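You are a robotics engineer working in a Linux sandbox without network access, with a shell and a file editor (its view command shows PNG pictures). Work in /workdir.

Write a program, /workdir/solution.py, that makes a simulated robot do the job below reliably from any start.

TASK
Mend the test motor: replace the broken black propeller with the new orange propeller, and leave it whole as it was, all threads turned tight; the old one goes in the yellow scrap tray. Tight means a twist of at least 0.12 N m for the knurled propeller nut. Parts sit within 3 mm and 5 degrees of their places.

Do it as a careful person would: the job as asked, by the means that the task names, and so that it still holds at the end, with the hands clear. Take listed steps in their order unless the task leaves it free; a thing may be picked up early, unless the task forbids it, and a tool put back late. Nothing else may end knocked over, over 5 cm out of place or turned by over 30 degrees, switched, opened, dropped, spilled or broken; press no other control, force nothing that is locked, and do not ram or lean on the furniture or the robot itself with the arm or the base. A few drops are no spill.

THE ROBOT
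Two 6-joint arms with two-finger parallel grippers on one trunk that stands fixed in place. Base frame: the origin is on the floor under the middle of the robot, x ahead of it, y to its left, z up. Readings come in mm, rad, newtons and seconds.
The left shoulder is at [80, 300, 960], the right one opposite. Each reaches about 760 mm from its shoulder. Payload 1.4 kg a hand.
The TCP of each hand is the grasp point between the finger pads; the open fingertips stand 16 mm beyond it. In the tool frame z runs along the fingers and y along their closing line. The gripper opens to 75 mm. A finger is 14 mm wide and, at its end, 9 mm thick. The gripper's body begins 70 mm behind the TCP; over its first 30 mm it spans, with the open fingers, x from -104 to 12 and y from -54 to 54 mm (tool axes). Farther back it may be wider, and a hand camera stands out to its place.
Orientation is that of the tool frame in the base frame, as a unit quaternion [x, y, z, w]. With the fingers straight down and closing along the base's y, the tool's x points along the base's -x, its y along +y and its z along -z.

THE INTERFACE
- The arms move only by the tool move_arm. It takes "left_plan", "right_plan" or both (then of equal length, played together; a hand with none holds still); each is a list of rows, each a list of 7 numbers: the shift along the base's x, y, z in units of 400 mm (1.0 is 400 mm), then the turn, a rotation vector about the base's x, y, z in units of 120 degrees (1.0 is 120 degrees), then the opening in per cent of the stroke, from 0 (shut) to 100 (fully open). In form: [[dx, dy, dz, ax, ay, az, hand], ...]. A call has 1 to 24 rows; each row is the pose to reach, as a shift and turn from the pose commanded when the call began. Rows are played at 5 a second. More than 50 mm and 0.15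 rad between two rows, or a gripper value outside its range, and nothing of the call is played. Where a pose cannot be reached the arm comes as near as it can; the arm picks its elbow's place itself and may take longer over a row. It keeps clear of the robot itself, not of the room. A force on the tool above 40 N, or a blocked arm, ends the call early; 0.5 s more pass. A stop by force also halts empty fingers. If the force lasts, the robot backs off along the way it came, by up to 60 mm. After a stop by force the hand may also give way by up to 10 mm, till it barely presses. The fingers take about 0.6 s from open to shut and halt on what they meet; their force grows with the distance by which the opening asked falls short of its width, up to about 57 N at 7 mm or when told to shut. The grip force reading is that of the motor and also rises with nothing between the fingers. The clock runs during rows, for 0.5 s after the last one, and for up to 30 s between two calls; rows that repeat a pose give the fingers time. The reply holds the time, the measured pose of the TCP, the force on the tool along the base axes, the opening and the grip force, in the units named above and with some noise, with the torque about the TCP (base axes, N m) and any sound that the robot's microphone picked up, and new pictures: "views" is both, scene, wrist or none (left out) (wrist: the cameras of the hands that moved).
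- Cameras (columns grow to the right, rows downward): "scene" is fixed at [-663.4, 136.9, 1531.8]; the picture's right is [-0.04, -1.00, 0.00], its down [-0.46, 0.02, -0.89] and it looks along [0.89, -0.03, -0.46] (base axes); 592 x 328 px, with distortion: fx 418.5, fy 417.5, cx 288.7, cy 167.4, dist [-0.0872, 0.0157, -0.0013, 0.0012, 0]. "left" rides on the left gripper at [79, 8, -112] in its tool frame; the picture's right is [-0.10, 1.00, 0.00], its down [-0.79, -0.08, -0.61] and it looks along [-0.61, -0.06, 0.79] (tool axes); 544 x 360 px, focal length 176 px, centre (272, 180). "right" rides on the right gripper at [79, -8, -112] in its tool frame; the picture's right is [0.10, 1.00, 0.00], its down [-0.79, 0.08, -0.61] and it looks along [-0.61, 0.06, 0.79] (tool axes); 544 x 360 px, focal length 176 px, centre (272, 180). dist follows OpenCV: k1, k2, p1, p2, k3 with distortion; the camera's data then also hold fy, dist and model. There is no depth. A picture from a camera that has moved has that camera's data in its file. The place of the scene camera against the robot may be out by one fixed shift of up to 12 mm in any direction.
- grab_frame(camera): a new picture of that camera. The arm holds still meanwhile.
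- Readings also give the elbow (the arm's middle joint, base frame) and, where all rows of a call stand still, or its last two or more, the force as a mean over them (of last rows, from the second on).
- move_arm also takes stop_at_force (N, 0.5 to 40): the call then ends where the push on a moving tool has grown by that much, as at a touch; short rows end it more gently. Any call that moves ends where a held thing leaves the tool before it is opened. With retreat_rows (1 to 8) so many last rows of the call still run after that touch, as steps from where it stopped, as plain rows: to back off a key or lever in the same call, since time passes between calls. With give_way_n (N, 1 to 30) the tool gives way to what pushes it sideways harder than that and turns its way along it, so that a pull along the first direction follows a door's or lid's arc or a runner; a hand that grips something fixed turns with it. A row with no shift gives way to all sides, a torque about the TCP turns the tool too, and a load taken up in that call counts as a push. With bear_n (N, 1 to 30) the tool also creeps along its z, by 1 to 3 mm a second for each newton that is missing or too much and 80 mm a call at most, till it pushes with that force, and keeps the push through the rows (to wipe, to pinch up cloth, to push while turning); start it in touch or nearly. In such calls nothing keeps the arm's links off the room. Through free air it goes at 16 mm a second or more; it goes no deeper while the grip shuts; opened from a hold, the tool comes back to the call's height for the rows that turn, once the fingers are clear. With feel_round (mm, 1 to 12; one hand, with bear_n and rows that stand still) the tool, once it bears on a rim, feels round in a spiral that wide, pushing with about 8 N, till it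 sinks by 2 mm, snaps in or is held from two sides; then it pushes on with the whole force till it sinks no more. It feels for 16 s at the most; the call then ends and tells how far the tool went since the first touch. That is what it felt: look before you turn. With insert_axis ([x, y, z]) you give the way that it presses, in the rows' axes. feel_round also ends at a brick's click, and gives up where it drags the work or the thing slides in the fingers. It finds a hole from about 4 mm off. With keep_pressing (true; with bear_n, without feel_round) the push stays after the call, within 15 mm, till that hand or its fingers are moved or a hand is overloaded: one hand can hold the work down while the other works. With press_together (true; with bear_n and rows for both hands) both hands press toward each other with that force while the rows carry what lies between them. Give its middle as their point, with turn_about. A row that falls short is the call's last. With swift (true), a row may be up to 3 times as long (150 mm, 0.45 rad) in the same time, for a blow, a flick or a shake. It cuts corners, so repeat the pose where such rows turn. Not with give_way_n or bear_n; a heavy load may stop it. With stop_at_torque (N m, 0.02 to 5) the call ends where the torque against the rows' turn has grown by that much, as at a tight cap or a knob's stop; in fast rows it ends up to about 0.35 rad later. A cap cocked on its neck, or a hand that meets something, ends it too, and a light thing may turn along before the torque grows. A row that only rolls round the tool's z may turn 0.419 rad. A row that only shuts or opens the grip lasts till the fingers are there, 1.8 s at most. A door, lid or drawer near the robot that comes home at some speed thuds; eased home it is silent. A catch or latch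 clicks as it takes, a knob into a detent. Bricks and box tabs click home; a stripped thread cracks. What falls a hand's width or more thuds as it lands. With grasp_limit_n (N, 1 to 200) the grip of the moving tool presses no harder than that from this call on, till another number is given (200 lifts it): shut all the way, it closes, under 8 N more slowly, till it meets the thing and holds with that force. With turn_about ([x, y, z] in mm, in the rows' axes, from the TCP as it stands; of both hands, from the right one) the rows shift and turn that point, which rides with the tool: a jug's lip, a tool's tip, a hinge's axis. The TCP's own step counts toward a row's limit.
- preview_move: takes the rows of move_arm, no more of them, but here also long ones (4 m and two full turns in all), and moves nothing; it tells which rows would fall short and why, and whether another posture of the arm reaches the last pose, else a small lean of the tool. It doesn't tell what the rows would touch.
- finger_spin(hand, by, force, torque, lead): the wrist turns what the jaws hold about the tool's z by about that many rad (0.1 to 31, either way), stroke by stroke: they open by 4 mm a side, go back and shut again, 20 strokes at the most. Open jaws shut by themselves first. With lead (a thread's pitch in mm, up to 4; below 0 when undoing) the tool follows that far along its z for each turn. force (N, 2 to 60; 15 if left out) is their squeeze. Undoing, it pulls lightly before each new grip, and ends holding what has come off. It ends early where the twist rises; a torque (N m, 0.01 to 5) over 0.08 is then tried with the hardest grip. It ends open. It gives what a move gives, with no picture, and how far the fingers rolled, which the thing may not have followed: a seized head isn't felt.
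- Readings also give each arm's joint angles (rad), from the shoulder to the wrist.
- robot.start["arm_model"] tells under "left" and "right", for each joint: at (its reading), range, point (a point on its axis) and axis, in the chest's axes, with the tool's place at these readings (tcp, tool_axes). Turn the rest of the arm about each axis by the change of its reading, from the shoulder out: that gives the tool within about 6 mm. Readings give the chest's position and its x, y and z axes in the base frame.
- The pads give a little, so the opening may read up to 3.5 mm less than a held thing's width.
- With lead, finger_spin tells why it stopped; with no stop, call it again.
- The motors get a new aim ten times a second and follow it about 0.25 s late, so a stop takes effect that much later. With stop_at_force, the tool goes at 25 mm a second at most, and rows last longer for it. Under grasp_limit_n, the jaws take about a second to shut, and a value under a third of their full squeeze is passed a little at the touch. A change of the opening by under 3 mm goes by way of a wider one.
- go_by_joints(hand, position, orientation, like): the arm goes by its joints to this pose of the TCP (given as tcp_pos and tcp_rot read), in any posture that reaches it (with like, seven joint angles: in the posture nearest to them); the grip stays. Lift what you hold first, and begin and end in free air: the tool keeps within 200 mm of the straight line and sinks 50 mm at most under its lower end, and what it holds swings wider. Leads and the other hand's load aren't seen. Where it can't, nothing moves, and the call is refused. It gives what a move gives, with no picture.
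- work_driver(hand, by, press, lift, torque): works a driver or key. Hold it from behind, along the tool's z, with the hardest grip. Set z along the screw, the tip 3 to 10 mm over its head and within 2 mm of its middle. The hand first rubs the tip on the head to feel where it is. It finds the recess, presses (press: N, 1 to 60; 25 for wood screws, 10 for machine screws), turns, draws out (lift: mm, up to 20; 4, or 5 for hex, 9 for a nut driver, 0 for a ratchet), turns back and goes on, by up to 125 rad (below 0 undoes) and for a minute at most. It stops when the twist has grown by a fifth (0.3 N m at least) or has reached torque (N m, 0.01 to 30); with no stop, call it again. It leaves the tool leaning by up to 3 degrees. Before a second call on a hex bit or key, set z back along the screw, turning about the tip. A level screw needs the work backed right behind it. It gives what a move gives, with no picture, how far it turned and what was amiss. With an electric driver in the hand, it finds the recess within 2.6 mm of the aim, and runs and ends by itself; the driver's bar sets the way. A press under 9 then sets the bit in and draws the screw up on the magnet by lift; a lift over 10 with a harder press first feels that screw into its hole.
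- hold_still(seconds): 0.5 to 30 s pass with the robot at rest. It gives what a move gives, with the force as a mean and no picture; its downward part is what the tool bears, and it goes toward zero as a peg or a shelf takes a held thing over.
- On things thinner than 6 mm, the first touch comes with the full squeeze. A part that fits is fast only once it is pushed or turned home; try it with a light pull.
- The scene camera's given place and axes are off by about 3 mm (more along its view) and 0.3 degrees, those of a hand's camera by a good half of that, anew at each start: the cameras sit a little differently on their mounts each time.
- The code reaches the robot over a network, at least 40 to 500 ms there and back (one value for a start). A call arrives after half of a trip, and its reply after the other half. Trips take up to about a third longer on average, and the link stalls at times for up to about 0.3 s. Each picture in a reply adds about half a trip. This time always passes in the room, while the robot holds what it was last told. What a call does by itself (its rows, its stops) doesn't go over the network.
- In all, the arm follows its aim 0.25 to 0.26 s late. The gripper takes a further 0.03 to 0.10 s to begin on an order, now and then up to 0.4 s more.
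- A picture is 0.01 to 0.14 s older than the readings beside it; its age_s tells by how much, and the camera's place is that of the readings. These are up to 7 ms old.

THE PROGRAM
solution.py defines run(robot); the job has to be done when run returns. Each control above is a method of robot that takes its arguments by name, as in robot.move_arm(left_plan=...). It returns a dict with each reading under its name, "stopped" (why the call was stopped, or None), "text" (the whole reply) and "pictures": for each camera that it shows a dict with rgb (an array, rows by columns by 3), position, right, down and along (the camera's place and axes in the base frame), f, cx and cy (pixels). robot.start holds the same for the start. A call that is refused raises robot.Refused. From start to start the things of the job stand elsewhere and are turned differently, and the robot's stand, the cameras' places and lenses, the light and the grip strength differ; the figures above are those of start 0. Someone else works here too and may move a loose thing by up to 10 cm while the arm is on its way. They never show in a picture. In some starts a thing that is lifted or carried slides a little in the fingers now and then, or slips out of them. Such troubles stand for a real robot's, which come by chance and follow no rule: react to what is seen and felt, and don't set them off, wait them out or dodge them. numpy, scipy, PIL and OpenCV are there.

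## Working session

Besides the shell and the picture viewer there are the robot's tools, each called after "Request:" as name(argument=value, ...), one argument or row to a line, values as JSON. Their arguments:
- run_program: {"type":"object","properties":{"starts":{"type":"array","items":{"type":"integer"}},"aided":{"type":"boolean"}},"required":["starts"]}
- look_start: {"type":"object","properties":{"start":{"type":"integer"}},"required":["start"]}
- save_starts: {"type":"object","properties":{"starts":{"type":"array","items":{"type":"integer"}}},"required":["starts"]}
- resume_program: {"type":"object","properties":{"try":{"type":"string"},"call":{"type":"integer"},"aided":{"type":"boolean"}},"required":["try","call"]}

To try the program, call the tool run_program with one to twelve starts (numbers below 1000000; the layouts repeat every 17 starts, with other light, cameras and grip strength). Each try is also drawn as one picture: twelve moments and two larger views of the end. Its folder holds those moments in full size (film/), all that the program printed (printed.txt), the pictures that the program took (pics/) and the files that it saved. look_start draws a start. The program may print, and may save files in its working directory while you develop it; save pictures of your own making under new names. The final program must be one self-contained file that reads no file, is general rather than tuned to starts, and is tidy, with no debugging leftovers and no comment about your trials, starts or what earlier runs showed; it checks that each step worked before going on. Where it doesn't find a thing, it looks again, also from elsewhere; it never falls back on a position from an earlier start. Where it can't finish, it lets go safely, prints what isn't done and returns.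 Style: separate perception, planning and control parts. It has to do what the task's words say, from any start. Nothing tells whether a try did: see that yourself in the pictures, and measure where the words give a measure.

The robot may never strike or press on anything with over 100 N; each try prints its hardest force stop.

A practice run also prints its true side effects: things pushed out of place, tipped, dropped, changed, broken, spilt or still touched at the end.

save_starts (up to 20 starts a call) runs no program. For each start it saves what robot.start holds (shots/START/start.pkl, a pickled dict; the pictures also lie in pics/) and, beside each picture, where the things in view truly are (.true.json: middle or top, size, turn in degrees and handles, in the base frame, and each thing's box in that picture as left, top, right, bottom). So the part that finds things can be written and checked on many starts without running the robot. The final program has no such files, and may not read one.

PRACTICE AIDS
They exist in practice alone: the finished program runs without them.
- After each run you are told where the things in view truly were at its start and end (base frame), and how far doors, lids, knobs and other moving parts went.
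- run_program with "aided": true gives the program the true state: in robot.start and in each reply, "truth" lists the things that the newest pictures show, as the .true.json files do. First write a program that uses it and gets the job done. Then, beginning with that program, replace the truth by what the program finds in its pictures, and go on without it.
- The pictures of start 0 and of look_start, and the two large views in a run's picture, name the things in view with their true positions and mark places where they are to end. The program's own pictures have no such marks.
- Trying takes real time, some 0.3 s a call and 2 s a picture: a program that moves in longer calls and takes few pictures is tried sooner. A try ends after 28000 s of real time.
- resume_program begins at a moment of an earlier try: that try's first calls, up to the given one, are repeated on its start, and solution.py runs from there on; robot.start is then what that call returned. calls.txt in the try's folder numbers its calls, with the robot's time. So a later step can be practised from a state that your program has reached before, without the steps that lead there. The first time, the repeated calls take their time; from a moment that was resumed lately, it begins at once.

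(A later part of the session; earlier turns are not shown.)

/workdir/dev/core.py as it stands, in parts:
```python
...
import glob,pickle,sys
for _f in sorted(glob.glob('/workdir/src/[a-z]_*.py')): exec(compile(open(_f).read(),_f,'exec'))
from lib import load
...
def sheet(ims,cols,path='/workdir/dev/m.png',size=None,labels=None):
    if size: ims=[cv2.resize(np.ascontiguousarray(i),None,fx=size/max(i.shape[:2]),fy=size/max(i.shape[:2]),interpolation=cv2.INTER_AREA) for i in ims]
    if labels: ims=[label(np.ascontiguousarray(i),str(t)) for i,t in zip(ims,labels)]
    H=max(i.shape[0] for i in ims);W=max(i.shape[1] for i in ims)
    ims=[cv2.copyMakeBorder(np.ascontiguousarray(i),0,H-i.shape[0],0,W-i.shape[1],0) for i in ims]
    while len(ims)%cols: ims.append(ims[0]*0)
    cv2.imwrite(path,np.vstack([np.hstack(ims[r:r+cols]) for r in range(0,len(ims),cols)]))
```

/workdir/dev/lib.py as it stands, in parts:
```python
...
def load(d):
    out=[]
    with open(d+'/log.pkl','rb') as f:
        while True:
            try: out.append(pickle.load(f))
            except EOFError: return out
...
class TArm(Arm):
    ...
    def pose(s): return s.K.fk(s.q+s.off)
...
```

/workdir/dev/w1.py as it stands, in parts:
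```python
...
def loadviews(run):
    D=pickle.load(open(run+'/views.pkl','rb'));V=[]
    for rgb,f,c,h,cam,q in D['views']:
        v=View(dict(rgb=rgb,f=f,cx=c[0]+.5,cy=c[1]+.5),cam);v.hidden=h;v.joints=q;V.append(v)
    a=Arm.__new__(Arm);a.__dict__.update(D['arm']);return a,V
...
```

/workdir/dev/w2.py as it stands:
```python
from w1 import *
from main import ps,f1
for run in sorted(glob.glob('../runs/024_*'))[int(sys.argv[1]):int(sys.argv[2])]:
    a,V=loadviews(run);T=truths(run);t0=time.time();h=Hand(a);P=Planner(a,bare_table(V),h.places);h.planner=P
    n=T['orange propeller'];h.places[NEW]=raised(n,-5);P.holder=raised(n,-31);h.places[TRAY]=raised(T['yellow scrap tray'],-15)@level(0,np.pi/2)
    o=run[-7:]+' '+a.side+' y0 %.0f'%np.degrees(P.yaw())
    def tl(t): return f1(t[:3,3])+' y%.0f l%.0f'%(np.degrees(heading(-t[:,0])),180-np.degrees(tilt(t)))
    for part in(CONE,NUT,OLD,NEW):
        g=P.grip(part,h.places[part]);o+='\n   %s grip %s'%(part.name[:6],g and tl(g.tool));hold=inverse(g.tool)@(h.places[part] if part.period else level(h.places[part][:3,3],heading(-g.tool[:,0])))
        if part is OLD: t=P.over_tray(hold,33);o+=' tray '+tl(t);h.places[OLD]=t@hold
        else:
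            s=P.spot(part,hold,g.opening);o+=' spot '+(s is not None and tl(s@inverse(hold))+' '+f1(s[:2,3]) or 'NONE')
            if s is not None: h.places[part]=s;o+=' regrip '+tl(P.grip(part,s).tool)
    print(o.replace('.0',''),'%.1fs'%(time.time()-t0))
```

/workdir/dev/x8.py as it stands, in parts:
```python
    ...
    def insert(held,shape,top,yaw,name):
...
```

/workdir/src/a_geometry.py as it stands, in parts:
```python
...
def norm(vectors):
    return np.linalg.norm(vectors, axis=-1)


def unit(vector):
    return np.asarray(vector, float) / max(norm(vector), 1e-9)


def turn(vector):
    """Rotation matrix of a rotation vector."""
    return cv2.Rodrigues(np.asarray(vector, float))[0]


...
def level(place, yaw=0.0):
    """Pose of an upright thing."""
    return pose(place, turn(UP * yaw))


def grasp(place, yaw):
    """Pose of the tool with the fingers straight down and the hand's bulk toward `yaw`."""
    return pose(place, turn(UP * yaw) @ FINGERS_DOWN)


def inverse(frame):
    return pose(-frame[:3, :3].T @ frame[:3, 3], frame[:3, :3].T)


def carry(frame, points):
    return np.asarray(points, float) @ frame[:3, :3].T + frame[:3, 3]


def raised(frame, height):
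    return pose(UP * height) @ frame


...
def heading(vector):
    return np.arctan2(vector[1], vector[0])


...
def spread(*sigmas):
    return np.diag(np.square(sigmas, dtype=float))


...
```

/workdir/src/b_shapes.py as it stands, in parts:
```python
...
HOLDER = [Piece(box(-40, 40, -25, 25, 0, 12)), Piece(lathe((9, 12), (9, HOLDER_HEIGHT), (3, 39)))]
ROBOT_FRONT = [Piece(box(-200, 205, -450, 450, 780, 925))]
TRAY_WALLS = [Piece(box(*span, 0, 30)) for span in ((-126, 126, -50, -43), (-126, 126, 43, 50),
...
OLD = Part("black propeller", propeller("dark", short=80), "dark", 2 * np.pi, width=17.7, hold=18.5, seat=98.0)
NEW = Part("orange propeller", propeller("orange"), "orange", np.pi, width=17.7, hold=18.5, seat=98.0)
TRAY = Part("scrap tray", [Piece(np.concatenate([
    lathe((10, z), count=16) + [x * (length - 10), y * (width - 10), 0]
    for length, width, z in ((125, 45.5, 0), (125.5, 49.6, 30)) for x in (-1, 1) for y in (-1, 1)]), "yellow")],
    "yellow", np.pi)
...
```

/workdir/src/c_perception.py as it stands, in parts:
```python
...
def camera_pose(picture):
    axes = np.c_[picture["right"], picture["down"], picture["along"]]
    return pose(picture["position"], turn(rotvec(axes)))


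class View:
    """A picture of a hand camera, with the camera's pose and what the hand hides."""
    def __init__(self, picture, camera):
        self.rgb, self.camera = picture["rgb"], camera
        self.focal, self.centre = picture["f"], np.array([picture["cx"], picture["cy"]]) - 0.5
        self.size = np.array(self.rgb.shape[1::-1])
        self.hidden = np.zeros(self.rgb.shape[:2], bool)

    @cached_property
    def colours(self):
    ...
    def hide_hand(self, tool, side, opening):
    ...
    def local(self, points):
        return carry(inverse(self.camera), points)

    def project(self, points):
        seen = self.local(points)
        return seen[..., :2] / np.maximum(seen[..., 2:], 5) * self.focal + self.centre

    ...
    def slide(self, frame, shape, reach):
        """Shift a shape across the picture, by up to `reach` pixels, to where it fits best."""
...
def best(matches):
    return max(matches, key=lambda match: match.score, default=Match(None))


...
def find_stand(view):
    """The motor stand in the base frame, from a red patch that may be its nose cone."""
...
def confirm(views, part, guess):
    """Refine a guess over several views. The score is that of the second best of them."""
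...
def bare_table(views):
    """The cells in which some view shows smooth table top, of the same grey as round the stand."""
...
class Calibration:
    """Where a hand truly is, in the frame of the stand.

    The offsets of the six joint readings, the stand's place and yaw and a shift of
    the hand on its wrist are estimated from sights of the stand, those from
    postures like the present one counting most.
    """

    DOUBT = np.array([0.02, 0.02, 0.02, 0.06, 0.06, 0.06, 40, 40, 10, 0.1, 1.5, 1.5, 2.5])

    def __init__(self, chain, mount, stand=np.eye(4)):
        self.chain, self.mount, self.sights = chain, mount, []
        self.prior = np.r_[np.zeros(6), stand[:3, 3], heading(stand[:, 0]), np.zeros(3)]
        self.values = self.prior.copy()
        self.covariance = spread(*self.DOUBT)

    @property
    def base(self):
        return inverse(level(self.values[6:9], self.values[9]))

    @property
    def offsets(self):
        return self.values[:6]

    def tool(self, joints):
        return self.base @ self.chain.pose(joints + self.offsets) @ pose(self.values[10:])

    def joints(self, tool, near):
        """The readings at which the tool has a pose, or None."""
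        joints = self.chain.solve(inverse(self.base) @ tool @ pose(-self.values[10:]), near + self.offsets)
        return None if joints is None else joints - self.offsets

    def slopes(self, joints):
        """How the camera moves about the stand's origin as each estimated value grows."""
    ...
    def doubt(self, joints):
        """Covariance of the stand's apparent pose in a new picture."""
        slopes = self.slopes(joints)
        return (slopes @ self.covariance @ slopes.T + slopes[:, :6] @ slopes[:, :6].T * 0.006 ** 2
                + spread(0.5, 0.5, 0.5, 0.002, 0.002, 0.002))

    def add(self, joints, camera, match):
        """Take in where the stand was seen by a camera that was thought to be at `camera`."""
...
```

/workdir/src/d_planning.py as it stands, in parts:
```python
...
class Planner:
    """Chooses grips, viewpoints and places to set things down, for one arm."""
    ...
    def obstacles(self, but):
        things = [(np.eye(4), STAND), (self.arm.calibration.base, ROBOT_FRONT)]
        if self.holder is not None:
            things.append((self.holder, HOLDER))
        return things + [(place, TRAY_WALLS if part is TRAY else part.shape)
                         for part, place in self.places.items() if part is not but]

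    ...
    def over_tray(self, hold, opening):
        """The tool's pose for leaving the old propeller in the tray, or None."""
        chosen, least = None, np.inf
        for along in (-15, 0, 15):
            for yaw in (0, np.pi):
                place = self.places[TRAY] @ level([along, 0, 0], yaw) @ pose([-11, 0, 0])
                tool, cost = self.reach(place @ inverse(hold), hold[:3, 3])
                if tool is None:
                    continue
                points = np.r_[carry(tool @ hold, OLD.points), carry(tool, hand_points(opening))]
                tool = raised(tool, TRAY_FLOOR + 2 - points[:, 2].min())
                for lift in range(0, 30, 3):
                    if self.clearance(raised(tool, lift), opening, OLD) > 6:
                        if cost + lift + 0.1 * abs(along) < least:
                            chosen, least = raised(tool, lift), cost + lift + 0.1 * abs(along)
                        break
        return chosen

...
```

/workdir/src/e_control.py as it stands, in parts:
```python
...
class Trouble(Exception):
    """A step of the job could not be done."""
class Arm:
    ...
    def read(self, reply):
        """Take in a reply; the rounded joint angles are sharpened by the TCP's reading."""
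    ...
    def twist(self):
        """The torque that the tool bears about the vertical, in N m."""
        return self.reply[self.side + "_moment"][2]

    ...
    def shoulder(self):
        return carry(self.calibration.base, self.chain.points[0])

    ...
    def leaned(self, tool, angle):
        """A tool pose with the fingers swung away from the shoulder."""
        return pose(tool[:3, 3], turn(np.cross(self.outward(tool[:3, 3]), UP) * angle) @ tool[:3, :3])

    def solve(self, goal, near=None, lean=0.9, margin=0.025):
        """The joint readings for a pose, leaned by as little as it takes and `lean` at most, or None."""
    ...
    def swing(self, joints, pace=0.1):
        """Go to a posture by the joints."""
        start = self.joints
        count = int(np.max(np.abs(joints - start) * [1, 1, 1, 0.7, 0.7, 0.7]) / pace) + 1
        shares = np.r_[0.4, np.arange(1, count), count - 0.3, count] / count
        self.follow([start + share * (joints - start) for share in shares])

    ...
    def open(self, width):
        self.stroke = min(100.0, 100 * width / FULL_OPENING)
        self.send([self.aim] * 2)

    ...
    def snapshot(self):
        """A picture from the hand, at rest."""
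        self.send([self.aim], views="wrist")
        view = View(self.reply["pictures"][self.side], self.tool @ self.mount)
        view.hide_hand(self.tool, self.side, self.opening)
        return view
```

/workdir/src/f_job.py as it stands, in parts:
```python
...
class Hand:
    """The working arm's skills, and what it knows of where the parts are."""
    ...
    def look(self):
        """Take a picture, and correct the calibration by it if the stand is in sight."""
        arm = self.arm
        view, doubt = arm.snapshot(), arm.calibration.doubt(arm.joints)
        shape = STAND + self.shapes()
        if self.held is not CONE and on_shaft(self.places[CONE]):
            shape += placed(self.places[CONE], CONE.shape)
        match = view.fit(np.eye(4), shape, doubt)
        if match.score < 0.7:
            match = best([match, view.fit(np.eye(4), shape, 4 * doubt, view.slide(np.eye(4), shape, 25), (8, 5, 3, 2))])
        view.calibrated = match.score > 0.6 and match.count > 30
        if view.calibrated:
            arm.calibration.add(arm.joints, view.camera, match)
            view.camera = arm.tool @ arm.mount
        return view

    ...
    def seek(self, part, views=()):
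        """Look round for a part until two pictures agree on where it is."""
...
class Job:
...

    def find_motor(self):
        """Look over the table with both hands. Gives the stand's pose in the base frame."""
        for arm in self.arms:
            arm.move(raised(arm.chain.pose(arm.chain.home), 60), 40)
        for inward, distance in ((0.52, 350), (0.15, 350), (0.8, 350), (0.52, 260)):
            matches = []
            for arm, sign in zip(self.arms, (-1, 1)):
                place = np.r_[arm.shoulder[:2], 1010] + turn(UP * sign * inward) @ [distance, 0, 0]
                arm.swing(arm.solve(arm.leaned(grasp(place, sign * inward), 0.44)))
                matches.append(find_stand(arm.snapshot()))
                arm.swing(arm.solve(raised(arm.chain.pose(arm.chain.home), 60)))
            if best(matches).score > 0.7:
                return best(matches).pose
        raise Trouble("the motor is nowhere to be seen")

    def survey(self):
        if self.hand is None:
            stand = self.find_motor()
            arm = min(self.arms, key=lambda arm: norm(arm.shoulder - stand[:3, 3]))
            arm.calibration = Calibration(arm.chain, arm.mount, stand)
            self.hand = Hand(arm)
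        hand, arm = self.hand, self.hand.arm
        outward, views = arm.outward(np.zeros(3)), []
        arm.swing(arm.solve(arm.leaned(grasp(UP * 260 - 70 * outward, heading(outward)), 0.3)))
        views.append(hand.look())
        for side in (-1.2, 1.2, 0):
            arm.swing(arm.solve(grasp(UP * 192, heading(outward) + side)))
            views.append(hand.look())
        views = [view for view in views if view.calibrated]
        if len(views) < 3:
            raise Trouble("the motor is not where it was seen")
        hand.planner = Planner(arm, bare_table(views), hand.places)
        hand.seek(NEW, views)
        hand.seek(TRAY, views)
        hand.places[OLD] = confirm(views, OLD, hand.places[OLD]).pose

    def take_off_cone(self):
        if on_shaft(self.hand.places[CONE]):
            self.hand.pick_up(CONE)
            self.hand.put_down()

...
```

```bash
cd /workdir/dev; cat > w3.py <<'E'
from w1 import *
ims=[]
for run,idx in(('024_start23',[1,2,3]),('024_start32',[1,2]),('024_start29',[1])):
    a,V=loadviews('../runs/'+run)
    for i in idx:
        v=V[i];im=np.ascontiguousarray(v.rgb[...,::-1]);im=(255*(im/255)**0.55).astype(np.uint8);im=cv2.resize(im,None,fx=1.4,fy=1.4)
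        for x,z,c in((200,920,(0,255,0)),(200,860,(0,0,255)),(160,920,(255,255,0))):
            p=carry(a.calibration.base,[(x,y,z) for y in np.arange(-450,451,10)]);p=p[v.local(p)[:,2]>20]
            for u in v.project(p): cv2.circle(im,tuple((u*1.4).astype(int)),1,c,-1)
        ims.append(im[::-1,::-1])
sheet(ims,2)
E
python3 w3.py
```

```text
(no output)
```

View /workdir/dev/m.png

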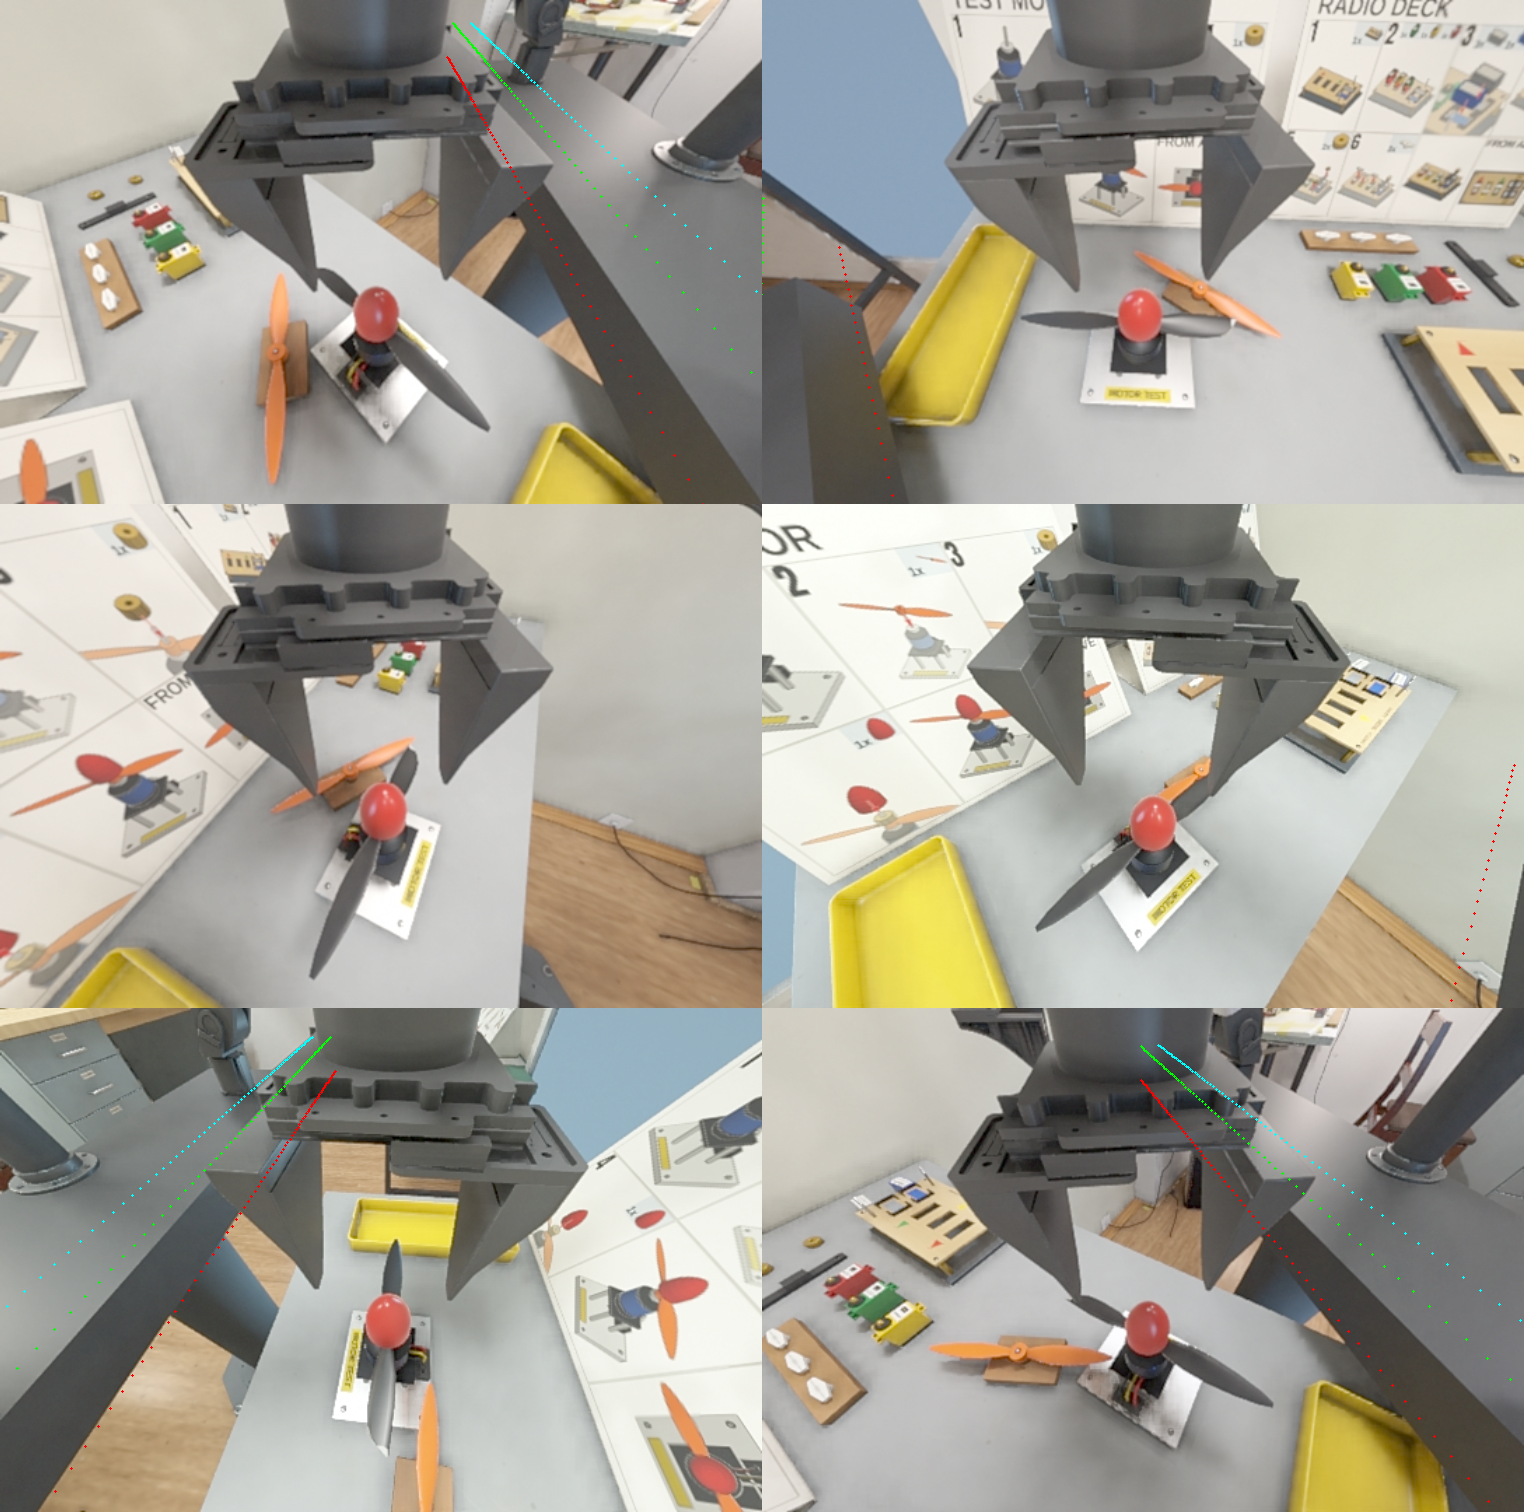

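```bash
cd /workdir/dev; cat > w4.py <<'E'
from w1 import *
W,H=762,504
D=[('024_start23',1,0,0,[(518,205),(738,503)],[(515,228),(650,503)]),('024_start23',2,1,0,[(797,280),(812,503)],[(885,375),(897,503)]),('024_start32',2,0,2,[(222,1195),(0,1420)],[(243,1215),(52,1511)]),('024_start29',1,1,2,[(1272,1212),(1523,1465)],[(1265,1240),(1455,1511)])]
for k in(0,1):
    A=[];b=[]
    for run,i,c,r,*E in D:
        a,V=loadviews('../runs/'+run);v=V[i];B=inverse(a.calibration.base)
        for u in E[k]:
            px=np.array([W-1-(u[0]-c*W),H-1-(u[1]-r*H)])/1.4;o=carry(B,v.camera[:3,3]);d=B[:3,:3]@v.ray(px);n=unit([d[2],-d[0]]);A.append(n);b.append(n@o[[0,2]])
    x=np.linalg.lstsq(A,b,rcond=None)[0];print(x,np.array(A)@x-b)
a,V=loadviews('../runs/024_start23');v=V[2];B=inverse(a.calibration.base);px=np.array([W-1-(797-W),H-1-280])/1.4;o=carry(B,v.camera[:3,3]);d=B[:3,:3]@v.ray(px);print(o,d,[o+d*(z-o[2])/d[2] for z in(880,900,920)])
E
python3 w4.py; python3 -c "
import pickle;s=pickle.load(open('../shots/6/start.pkl','rb'));print(s['arm_model']['left']['point'],s['chest position'])"
```

```text
[232.19 919.79] [ 24.87   7.15 -13.34 -13.76   1.47 -10.91   4.88  -0.58]
[210.24 855.92] [12.97 10.36 -2.7  -9.74 -6.13 -5.93 -4.68  5.69]
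[ 313.46  147.04 1047.04] [-0.39  0.77 -0.51] [array([184.68, 398.13, 880.  ]), array([200.1 , 368.07, 900.  ]), array([215.51, 338.01, 920.  ])]
[[60.0, 300.0, -40.9], [80.0, 300.0, 0.0], [80.0, 300.0, 0.0], [197.3, 299.9, 236.5], [439.7, 299.6, 166.8], [479.5, 299.6, 92.9], [440.1, 299.6, 57.5]] [0.1, -0.0, 960.0]
```

```bash
cd /workdir/dev; cat > w4.py <<'E'
from w1 import *
W,H=762,504
D=[('024_start23',1,0,0,[(518,205),(738,503)],[(515,228),(650,503)]),('024_start23',2,1,0,[(797,280),(812,503)],[(885,375),(897,503)]),('024_start32',2,0,2,[(222,1195),(0,1420)],[(243,1215),(52,1511)]),('024_start29',1,1,2,[(1272,1212),(1523,1465)],[(1265,1240),(1455,1511)])]
def TB(run):
    T={t['name']:t for t in load('../runs/'+run)[0][2]['truth']};c=T['red nose cone'];return level([*c['centre'][:2],740],np.radians(c['yaw']+90))
for k in(0,1):
    A=[];b=[]
    for run,i,c,r,*E in D:
        a,V=loadviews('../runs/'+run);v=V[i];B=TB(run);k or print(run,twist(inverse(B)@inverse(a.calibration.base))*[1,1,1,57,57,57],np.degrees(a.calibration.offsets))
        for u in E[k]:
            px=np.array([W-1-(u[0]-c*W),H-1-(u[1]-r*H)])/1.4;o=carry(B,v.camera[:3,3]);d=B[:3,:3]@v.ray(px);n=unit([d[2],-d[0]]);A.append(n);b.append(n@o[[0,2]])
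    x=np.linalg.lstsq(A,b,rcond=None)[0];print(x,np.array(A)@x-b)
a,V=loadviews('../runs/024_start23');v=V[2];B=TB('024_start23');px=np.array([W-1-(797-W),H-1-280])/1.4;o=carry(B,v.camera[:3,3]);d=B[:3,:3]@v.ray(px);print(o,d,[o+d*(z-o[2])/d[2] for z in(880,900,920)])
E
python3 w4.py
```

```text
024_start23 [ 5.14 -3.74  0.11  0.    0.    0.39] [-0.06 -0.03 -0.53 -0.75  0.05 -1.3 ]
024_start23 [ 5.14 -3.74  0.11  0.    0.    0.39] [-0.06 -0.03 -0.53 -0.75  0.05 -1.3 ]
024_start32 [-23.47   5.55   3.81   0.     0.    -0.23] [ 0.11  0.04 -0.05  6.05 -0.5   3.76]
024_start29 [-4.16  8.75  1.92  0.    0.    0.16] [-0.08 -0.16  0.15  2.37  0.91 -2.54]
[171.99 853.52] [ 23.09  -1.88  -9.82 -11.48   8.11 -10.3    4.9   -2.8 ]
[154.8 777.3] [ 4.17  2.09  2.98 -7.73 -0.76  0.51 -8.2   6.9 ]
[ 306.78  146.42 1046.94] [-0.39  0.77 -0.51] [array([179.79, 398.23, 880.  ]), array([195.01, 368.06, 900.  ]), array([210.22, 337.89, 920.  ])]
```

```bash
cd /workdir/dev; cat > w5.py <<'E'
from w1 import *
s=pickle.load(open('../shots/6/start.pkl','rb'));p=s['pictures']['scene'];C=camera_pose(p);print({k:v for k,v in p.items() if k!='rgb'})
im=cv2.resize((255*(p['rgb'][...,::-1]/255)**.55).astype(np.uint8),None,fx=2.5,fy=2.5,interpolation=cv2.INTER_CUBIC)
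K=np.array([[p['f'],0,p['cx']],[0,p.get('fy',p['f']),p['cy']],[0,0,1]])
for x,z,c in((200,880,(0,255,0)),(200,900,(0,0,255)),(180,860,(255,255,0))):
    P=carry(inverse(C),[(x,y,z) for y in np.arange(-450,451,25)]);u=cv2.projectPoints(P,np.zeros(3),np.zeros(3),K,np.array(p['dist']))[0][:,0]
    for q in u: cv2.circle(im,tuple((q*2.5).astype(int)),2,c,-1)
cv2.imwrite('m.png',im[400:])
E
python3 w5.py
```

```text
{'position': array([ 399.4, -482.7, 1566.5]), 'right': array([0.99, 0.12, 0.  ]), 'down': array([ 0.08, -0.64, -0.76]), 'along': array([-0.09,  0.76, -0.65]), 'f': 418.5, 'cx': 288.7, 'cy': 167.4, 'fy': 417.5, 'dist': array([-0.09,  0.02, -0.  ,  0.  ,  0.  ]), 'model': 'radial', 'age_s': 0.04}
```

View /workdir/dev/m.png

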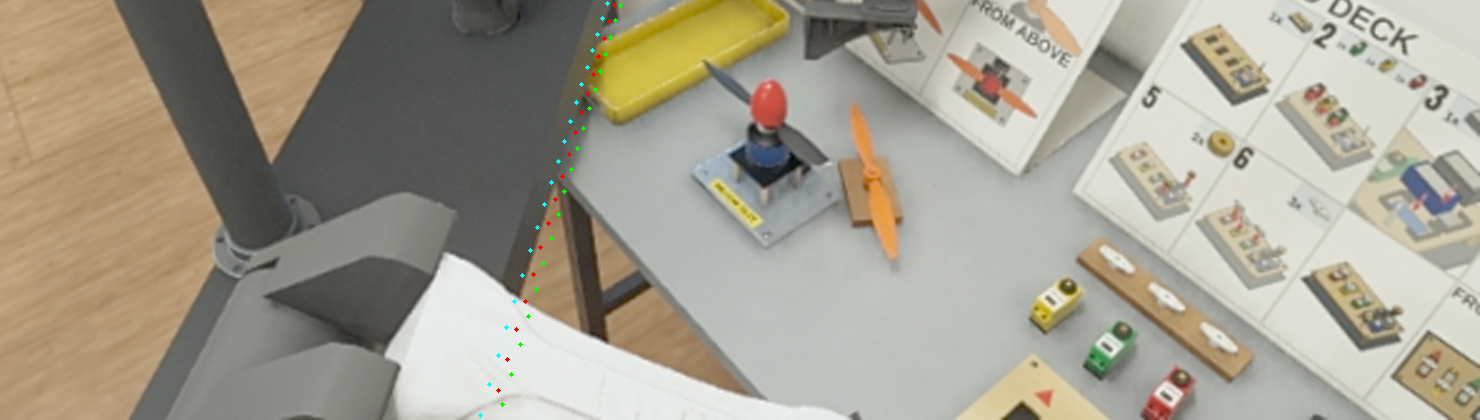

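```bash
cd /workdir/dev; cat > w6.py <<'E'
from w1 import *
from scipy.optimize import least_squares
def sights(run,side):
    L=load('../runs/'+run)
    class R: start=L[0][2]
    a=Arm(R,side);T={t['name']:t for t in L[0][2]['truth']};c=T['red nose cone'];B=level([*c['centre'][:2],740],np.radians(c['yaw']+90));cal=a.calibration=Calibration(a.chain,a.mount,B);out=[]
    for n,kw,r in L[1:]:
        a.read(r)
        if side in r.get('pictures',{}) and side+'_plan' in kw:
            v=View(r['pictures'][side],a.tool@a.mount);v.hide_hand(a.tool,side,a.opening);sh=STAND+[Piece(box(-10,10,-102,102,99,109))];d=cal.doubt(a.joints)
            m=best([v.fit(np.eye(4),sh,d),v.fit(np.eye(4),sh,4*d,v.slide(np.eye(4),sh,25),(8,5,3,2))])
            if m.score>0.75 and m.count>60: cal.add(a.joints,v.camera,m);out.append(cal.sights[-1])
    return a,B,out
for run,side in(('012_start14','right'),('011_start4','left'),('024_start32','right'),('024_start29','left'),('024_start18','right'),('024_start20','right')):
    a,B,S=sights(run,side);cal=a.calibration;t=np.r_[B[:3,3],heading(B[:,0])];print(run,len(S))
    for name,sb,sj in(('base free, j123 0',40,1e-5),('base true, j123 free',.5,.1),('all free',40,.1)):
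        sd=np.r_[sj,sj,sj,.1,.1,.1,sb,sb,sb,.1,1.5,1.5,2.5];p0=np.r_[np.zeros(6),t,0,0,0]
        def res(x):
            cal.values=x*sd+p0;o=[x]
            for q,st,told in S:
                sl=cal.slopes(q);N=sl[:,:6]@sl[:,:6].T*.0015**2+spread(.1,.1,.1,1e-3,1e-3,1e-3);Wt=told@np.linalg.inv(np.eye(6)+N@told);w,U=np.linalg.eigh((Wt+Wt.T)/2);o.append(np.sqrt(np.maximum(w,0))*(U.T@twist(cal.tool(q)@cal.mount@st)))
            return np.concatenate(o)
        r=least_squares(res,np.zeros(13));res(r.x);print('   %-22s chi2 %.1f'%(name,2*r.cost),np.degrees(cal.offsets),cal.values[6:9]-t[:3],'%.2f'%np.degrees(cal.values[9]-t[3]),cal.values[10:],'tcp err home',(a.chain.pose(a.chain.home+cal.offsets)-a.chain.pose(a.chain.home))[:3,3].round(1))
E
python3 w6.py
```

```text
012_start14 24
   base free, j123 0      chi2 37.3 [-0.   -0.    0.    2.4  -1.44  0.33] [-10.73   5.37   2.6 ] 0.33 [ 1.2  -0.79 -0.37] tcp err home [-10.    4.5   2. ]
   base true, j123 free   chi2 95.4 [-1.32  1.41 -1.19  2.09 -1.49  0.48] [-1.03 -0.61  0.04] -1.15 [ 1.4  -1.09 -3.29] tcp err home [-4.2 -3.  -1.9]
   all free               chi2 35.7 [ 1.67 -0.2   0.26  2.34 -1.45  0.28] [-18.61  16.     2.4 ] 2.05 [ 1.18 -0.76  0.24] tcp err home [-11.1  14.    2.2]
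011_start4 21
   base free, j123 0      chi2 58.6 [-0.   -0.   -0.    0.74  4.26 -1.91] [1.69 9.69 3.11] 1.27 [ 0.75 -0.76 -2.25] tcp err home [-3.  13.8  1.3]
   base true, j123 free   chi2 74.6 [ 1.18  0.93 -0.95  0.67  4.26 -2.14] [-0.53  0.41  0.21] -0.13 [ 1.11 -0.94 -2.05] tcp err home [ 1.5  7.  -0.6]
   all free               chi2 55.8 [ 0.86 -0.48 -0.06  1.22  4.27 -1.82] [-2.84  5.19  5.42] 0.50 [ 0.57 -0.69 -0.94] tcp err home [-3.9  8.8  4.5]
024_start32 3
   base free, j123 0      chi2 4.0 [-0.   -0.    0.    6.27 -0.69  3.42] [-25.28   4.59   2.96] -0.04 [ 0.98  0.08 -0.02] tcp err home [-25.9   4.8   6. ]
   base true, j123 free   chi2 21.9 [-2.32  4.9  -6.4   7.58 -0.7   3.8 ] [-0.17 -0.06 -0.02] -2.74 [ 2.82 -0.21 -0.59] tcp err home [-3.8 -8.5  1.2]
   all free               chi2 2.7 [-0.72 -1.04  3.79  3.47 -0.69  3.17] [-28.54  -1.67  -7.15] -0.51 [ 0.47  0.22 -0.04] tcp err home [-33.8   0.8  -3.4]
024_start29 5
   base free, j123 0      chi2 6.1 [ 0.   -0.   -0.    2.43  0.63 -2.62] [-9.93  2.34  3.01] 0.04 [ 1.15  0.19 -1.7 ] tcp err home [-10.1   3.9   2.1]
   base true, j123 free   chi2 16.8 [-0.48  2.2  -2.34  2.52  0.61 -2.82] [-0.18  0.1   0.07] 0.32 [ 2.14  0.02 -1.35] tcp err home [-0.7  6.8 -2.1]
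   all free               chi2 4.6 [-0.08 -1.02  0.11  3.23  0.64 -2.55] [-12.39   4.29   6.85] 0.20 [ 0.77  0.27 -0.24] tcp err home [-12.8   4.3   7.9]
024_start18 5
   base free, j123 0      chi2 3.8 [-0.    0.   -0.    1.56  0.01 -1.87] [-7.42 -0.85  1.06] 1.50 [0.52 1.07 0.31] tcp err home [-6.5 -1.4  1.3]
   base true, j123 free   chi2 20.9 [-0.26  0.12  0.54  0.09  0.13 -1.52] [-0.11  0.06  0.06] 0.89 [ 0.37  0.62 -1.92] tcp err home [-3.5 -3.  -2.4]
   all free               chi2 4.4 [-0.1  -0.17  0.42  1.31 -0.   -1.78] [-7.33 -1.65  0.29] 1.31 [0.51 0.99 0.54] tcp err home [-7.6 -1.9  0.6]
024_start20 5
   base free, j123 0      chi2 2.8 [ 0.   -0.   -0.    3.77 -2.24 -1.73] [-18.54   4.88   2.7 ] 1.13 [ 0.15  0.06 -0.08] tcp err home [-15.7   5.2   3.3]
   base true, j123 free   chi2 68.6 [-1.6   2.25 -1.93  2.64 -2.24 -1.62] [-0.98 -0.35 -0.  ] -0.63 [ 0.96 -0.31 -3.5 ] tcp err home [-3.6 -4.1 -3.6]
   all free               chi2 2.6 [-0.88 -0.11  0.76  3.1  -2.23 -1.67] [-16.61  -1.01   0.22] 0.19 [ 0.15  0.01 -0.24] tcp err home [-16.9   0.3   0.8]
```

```bash
cd /workdir; python3 - <<'E'
def sub(p,*pairs):
    p='/workdir/src/'+p;s=open(p).read()
    for a,b in pairs:
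        assert s.count(a)==1,(p,a,s.count(a));s=s.replace(a,b)
    open(p,'w').write(s)
open('/workdir/dev/ed.py','w').write('''def sub(p,*pairs):
    import glob
    p=glob.glob('/workdir/src/'+p+'*.py')[0];s=open(p).read()
    for a,b in pairs:
        assert s.count(a)==1,(p,a,s.count(a));s=s.replace(a,b)
    open(p,'w').write(s)
def cut(p,a,b,new):
    import glob
    p=glob.glob('/workdir/src/'+p+'*.py')[0];s=open(p).read();assert s.count(a)==1,(a,s.count(a));i=s.index(a);j=s.index(b,i+1) if b else len(s)
    open(p,'w').write(s[:i]+new+s[j:])
''')
sub('b_shapes.py',('box(-200, 205, -450, 450, 780, 925)','box(-200, 178, -450, 450, 770, 870)'))
sub('c_perception.py',('DOUBT = np.array([0.02, 0.02, 0.02,','DOUBT = np.array([0.012, 0.012, 0.012,'),
('''    @property
    def offsets(self):''','''    @property
    def trunk(self):
        """The frame of the robot's body. The offsets turn the hand, but hardly move its TCP."""
        home = self.chain.home
        return self.base @ pose((self.chain.pose(home + self.offsets) - self.chain.pose(home))[:3, 3])

    @property
    def offsets(self):'''),
('''        self.hidden = np.zeros(self.rgb.shape[:2], bool)
''','''        self.hidden = np.zeros(self.rgb.shape[:2], bool)
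        self.shows_stand = False
'''))
sub('d_planning.py',('(self.arm.calibration.base, ROBOT_FRONT)','(self.arm.calibration.trunk, ROBOT_FRONT)'),
('''        for along in (-15, 0, 15):
            for yaw in (0, np.pi):
''','''        for along in (-20, 0, 20):
            for yaw in (0, np.pi):
'''))
s=open('/workdir/src/f_job.py').read().replace('.calibrated','.shows_stand');open('/workdir/src/f_job.py','w').write(s)
s=open('/workdir/dev/main.py').read().replace('.calibrated','.shows_stand');open('/workdir/dev/main.py','w').write(s)
import sys;sys.path.insert(0,'/workdir/dev');from ed import cut
cut('f','    def survey(self):','    def take_off_cone','''    def survey(self):
        stand = self.find_motor()
        arm = min(self.arms, key=lambda arm: norm(arm.shoulder - stand[:3, 3]))
        outward = arm.outward(stand[:3, 3])
        arm.swing(arm.solve(arm.leaned(grasp(stand[:3, 3] + UP * 250 - 70 * outward, heading(outward)), 0.3)))
        view = arm.snapshot()
        match = find_stand(view)
        if match.score < 0.7:
            raise Trouble("the motor is not where it was seen")
        arm.calibration = Calibration(arm.chain, arm.mount, match.pose)
        arm.calibration.add(arm.joints, view.camera, match)
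        hand = self.hand = Hand(arm)
        sights = [(view, arm.joints)]
        for side in (-1.2, 1.2, 0):
            arm.swing(arm.solve(grasp(UP * 192, heading(arm.outward(np.zeros(3))) + side)))
            sights.append((hand.look(), arm.joints))
        for view, joints in sights:
            view.camera = arm.calibration.tool(joints) @ arm.mount
        views = [view for view, _ in sights]
        hand.planner = Planner(arm, bare_table(views), hand.places)
        hand.seek(NEW, views)
        hand.seek(TRAY, views)
        hand.places[OLD] = confirm(views, OLD, hand.places[OLD]).pose

''')
cut('f','    def find_motor(self):','    def survey','''    def find_motor(self):
        """Look over the table with both hands. Gives the stand's pose in the base frame."""
        rests = [raised(arm.chain.pose(arm.chain.home), 60) for arm in self.arms]
        for arm, rest in zip(self.arms, rests):
            arm.calibration = Calibration(arm.chain, arm.mount)
            arm.swing(arm.solve(rest))
        for inward, distance in ((0.52, 350), (0.15, 350), (0.8, 350), (0.52, 260)):
            for arm, rest, sign in zip(self.arms, rests, (-1, 1)):
                place = np.r_[arm.shoulder[:2], 1010] + turn(UP * sign * inward) @ [distance, 0, 0]
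                arm.swing(arm.solve(arm.leaned(grasp(place, sign * inward), 0.44)))
                match = find_stand(arm.snapshot())
                arm.swing(arm.solve(rest))
                if match.score > 0.7:
                    return match.pose
        raise Trouble("the motor is nowhere to be seen")

''')
E
cd dev; python3 w2.py 0 12
```

```text
start17 left y0 -66
   nose c grip [-0 0 130] y-81 l0 spot [128 56 20] y0 l0 [128 56] regrip [128 56 20] y-88 l0
   nut grip [-0 0 128.5] y-95 l0 spot [-100 -4 19.5] y-150 l0 [-100 -4] regrip [-100 -4 19.5] y-82 l0
   black  grip [-0 0 116.5] y-90 l0 tray [39.2 210 24.5] y-0 l0
   orange grip [135.2 -76.7 40.9] y-84 l17 spot [20.9 115 14.9] y-166 l17 [-28 104] regrip [-28 104 18.5] y15 l0 5.8s
start18 right y0 31
   nose c grip [-0 -0 130] y-69 l0 spot [-4 -136 20] y-105 l0 [-4 -136] regrip [-4 -136 20] y-71 l0
   nut grip [-0 -0 128.5] y89 l0 spot [-100 8 19.5] y105 l0 [-100 8] regrip [-100 8 19.5] y83 l0
   black  grip [-0 -0 116.5] y90 l0 tray [34.2 202.9 55.2] y-5 l32
   orange grip [123.3 -132.8 40.8] y76 l18 spot [-66.6 -183.2 14.8] y105 l18 [-76 -136] regrip [-76 -136 18.5] y105 l0 7.7s
start20 right y0 20
   nose c grip [-0 0 130] y78 l0 spot [-4 -136 20] y-105 l0 [-4 -136] regrip [-4 -136 20] y-71 l0
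   nut grip [-0 -0 128.5] y92 l0 spot [-100 -16 19.5] y105 l0 [-100 -16] regrip [-100 -16 19.5] y82 l0
   black  grip [-0 -0 116.5] y90 l0 tray [37.6 207.2 37.5] y-1 l14
   orange grip [149.1 -41.7 40.8] y112 l18 spot [-66.6 -207.2 14.8] y105 l18 [-76 -160] regrip [-76 -160 18.5] y105 l0 8.0s
start22 right y0 25
   nose c grip [-0 -0 130] y97 l0 spot [-4 -136 20] y-105 l0 [-4 -136] regrip [-4 -136 20] y-64 l0
   nut grip [-0 -0 128.5] y-89 l0 spot [-100 -16 19.5] y90 l0 [-100 -16] regrip [-100 -16 19.5] y87 l0
   black  grip [-0 0 116.5] y90 l0 tray [34.7 204.3 52.9] y-3 l28
   orange grip [162.2 -104 40.8] y106 l18 spot [-66.6 -207.2 14.8] y105 l18 [-76 -160] regrip [-76 -160 18.5] y105 l0 9.3s
start23 left y0 -62
   nose c grip [-0 0 130] y-77 l0 spot [-100 -4 20] y-135 l0 [-100 -4] regrip [-100 -4 20] y-80 l0
   nut grip [-0 0 128.5] y-91 l0 spot [116 80 19.5] y0 l0 [116 80] regrip [116 80 19.5] y-81 l0
   black  grip [-0 0 116.5] y-90 l0 tray [38.5 210.7 36.5] y0 l0
   orange grip [104.4 -32.9 40.8] y-123 l18 spot [-95.7 -75.8 14.8] y-45 l18 [-64 -112] regrip [-64 -112 18.5] y-45 l0 8.6s
start24 right y0 29
   nose c grip [-0 -0 130] y72 l0 spot [-28 -136 20] y-105 l0 [-28 -136] regrip [-28 -136 20] y-77 l0
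   nut grip [-0 -0 128.5] y86 l0 spot [-100 32 19.5] y105 l0 [-100 32] regrip [-100 32 19.5] y71 l0
   black  grip [-0 -0 116.5] y90 l0 tray [38 206.8 35.6] y-1 l14
   orange grip [72.4 -167.9 40.8] y81 l18 spot [-91.1 -160 14.8] y90 l18 [-88 -112] regrip [-88 -112 18.5] y90 l0 7.0s
start26 left y0 -39
   nose c grip [-0 0 130] y-97 l0 spot [-100 -4 20] y-135 l0 [-100 -4] regrip [-100 -4 20] y-79 l0
   nut grip [-0 0 128.5] y-97 l0 spot [-88 104 19.5] y-135 l0 [-88 104] regrip [-88 104 19.5] y-92 l0
   black  grip [-0 0 116.5] y-90 l0 tray [39 210 24.5] y-0 l0
   orange grip [131.6 -171.8 40.6] y68 l23 spot [-73.1 -107.9 14.6] y-15 l23 [-28 -124] regrip [-28 -124 18.5] y-15 l0 9.1s
start28 right y0 32
   nose c grip [-0 -0 130] y-68 l0 spot [-4 -136 20] y-90 l0 [-4 -136] regrip [-4 -136 20] y-70 l0
   nut grip [-0 -0 128.5] y89 l0 spot [-100 20 19.5] y105 l0 [-100 20] regrip [-100 20 19.5] y71 l0
   black  grip [-0 -0 116.5] y90 l0 tray [34.3 202.8 54.8] y-5 l32
   orange grip [141.3 -41.3 40.6] y73 l22 spot [-67.1 -171.8 14.6] y105 l22 [-76 -124] regrip [-76 -124 18.5] y105 l0 8.2s
start29 left y0 -74
   nose c grip [-0 0 130] y-74 l0 spot [128 32 20] y-45 l0 [128 32] regrip [128 32 20] y-96 l0
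   nut grip [-0 0 128.5] y-89 l0 spot [-100 -4 19.5] y-150 l0 [-100 -4] regrip [-100 -4 19.5] y-77 l0
   black  grip [-0 0 116.5] y-90 l0 tray [38.5 210.7 36.5] y0 l0
   orange grip [41.2 -79.9 40.8] y-64 l18 spot [68 112.9 14.8] y-180 l18 [20 116] regrip [20 116 18.5] y-0 l0 7.2s
start30 right y0 31
   nose c grip [-0 -0 130] y-84 l0 spot [-100 8 20] y105 l0 [-100 8] regrip [-100 8 20] y82 l0
   nut grip [-0 -0 128.5] y-84 l0 spot [-76 -124 19.5] y105 l0 [-76 -124] regrip [-76 -124 19.5] y105 l0
   black  grip [-0.1 -0 116.5] y90 l0 tray [34 203.1 55.8] y-5 l32
   orange grip [33.4 -170.9 40.8] y99 l18 spot [-112 -204.9 14.8] y-0 l18 [-64 -208] regrip [-64 -208 18.5] y-0 l0 9.2s
start31 right y0 32
   nose c grip [-0 -0 130] y-68 l0 spot [-4 -136 20] y-90 l0 [-4 -136] regrip [-4 -136 20] y-70 l0
   nut grip [-0 -0 128.5] y90 l0 spot [-100 8 19.5] y105 l0 [-100 8] regrip [-100 8 19.5] y84 l0
   black  grip [-0 -0 116.5] y90 l0 tray [34.3 202.8 54.7] y-5 l32
   orange grip [185 -67.1 40.8] y95 l18 spot [-66.6 -183.2 14.8] y105 l18 [-76 -136] regrip [-76 -136 18.5] y105 l0 7.9s
start32 right y0 25
   nose c grip [-0 -0 130] y82 l0 spot [-100 32 20] y75 l0 [-100 32] regrip [-100 32 20] y68 l0
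   nut grip [-0 -0 128.5] y97 l0 spot [-4 104 19.5] y120 l0 [-4 104] regrip [-4 104 19.5] y67 l0
   black  grip [-0 -0 116.5] y90 l0 tray [40 209 25.2] y-0 l5
   orange grip [33.3 -171.8 40.8] y87 l18 spot [-85.3 -92.9 14.8] y-60 l18 [-64 -136] regrip [-64 -136 18.5] y120 l0 9.4s
```

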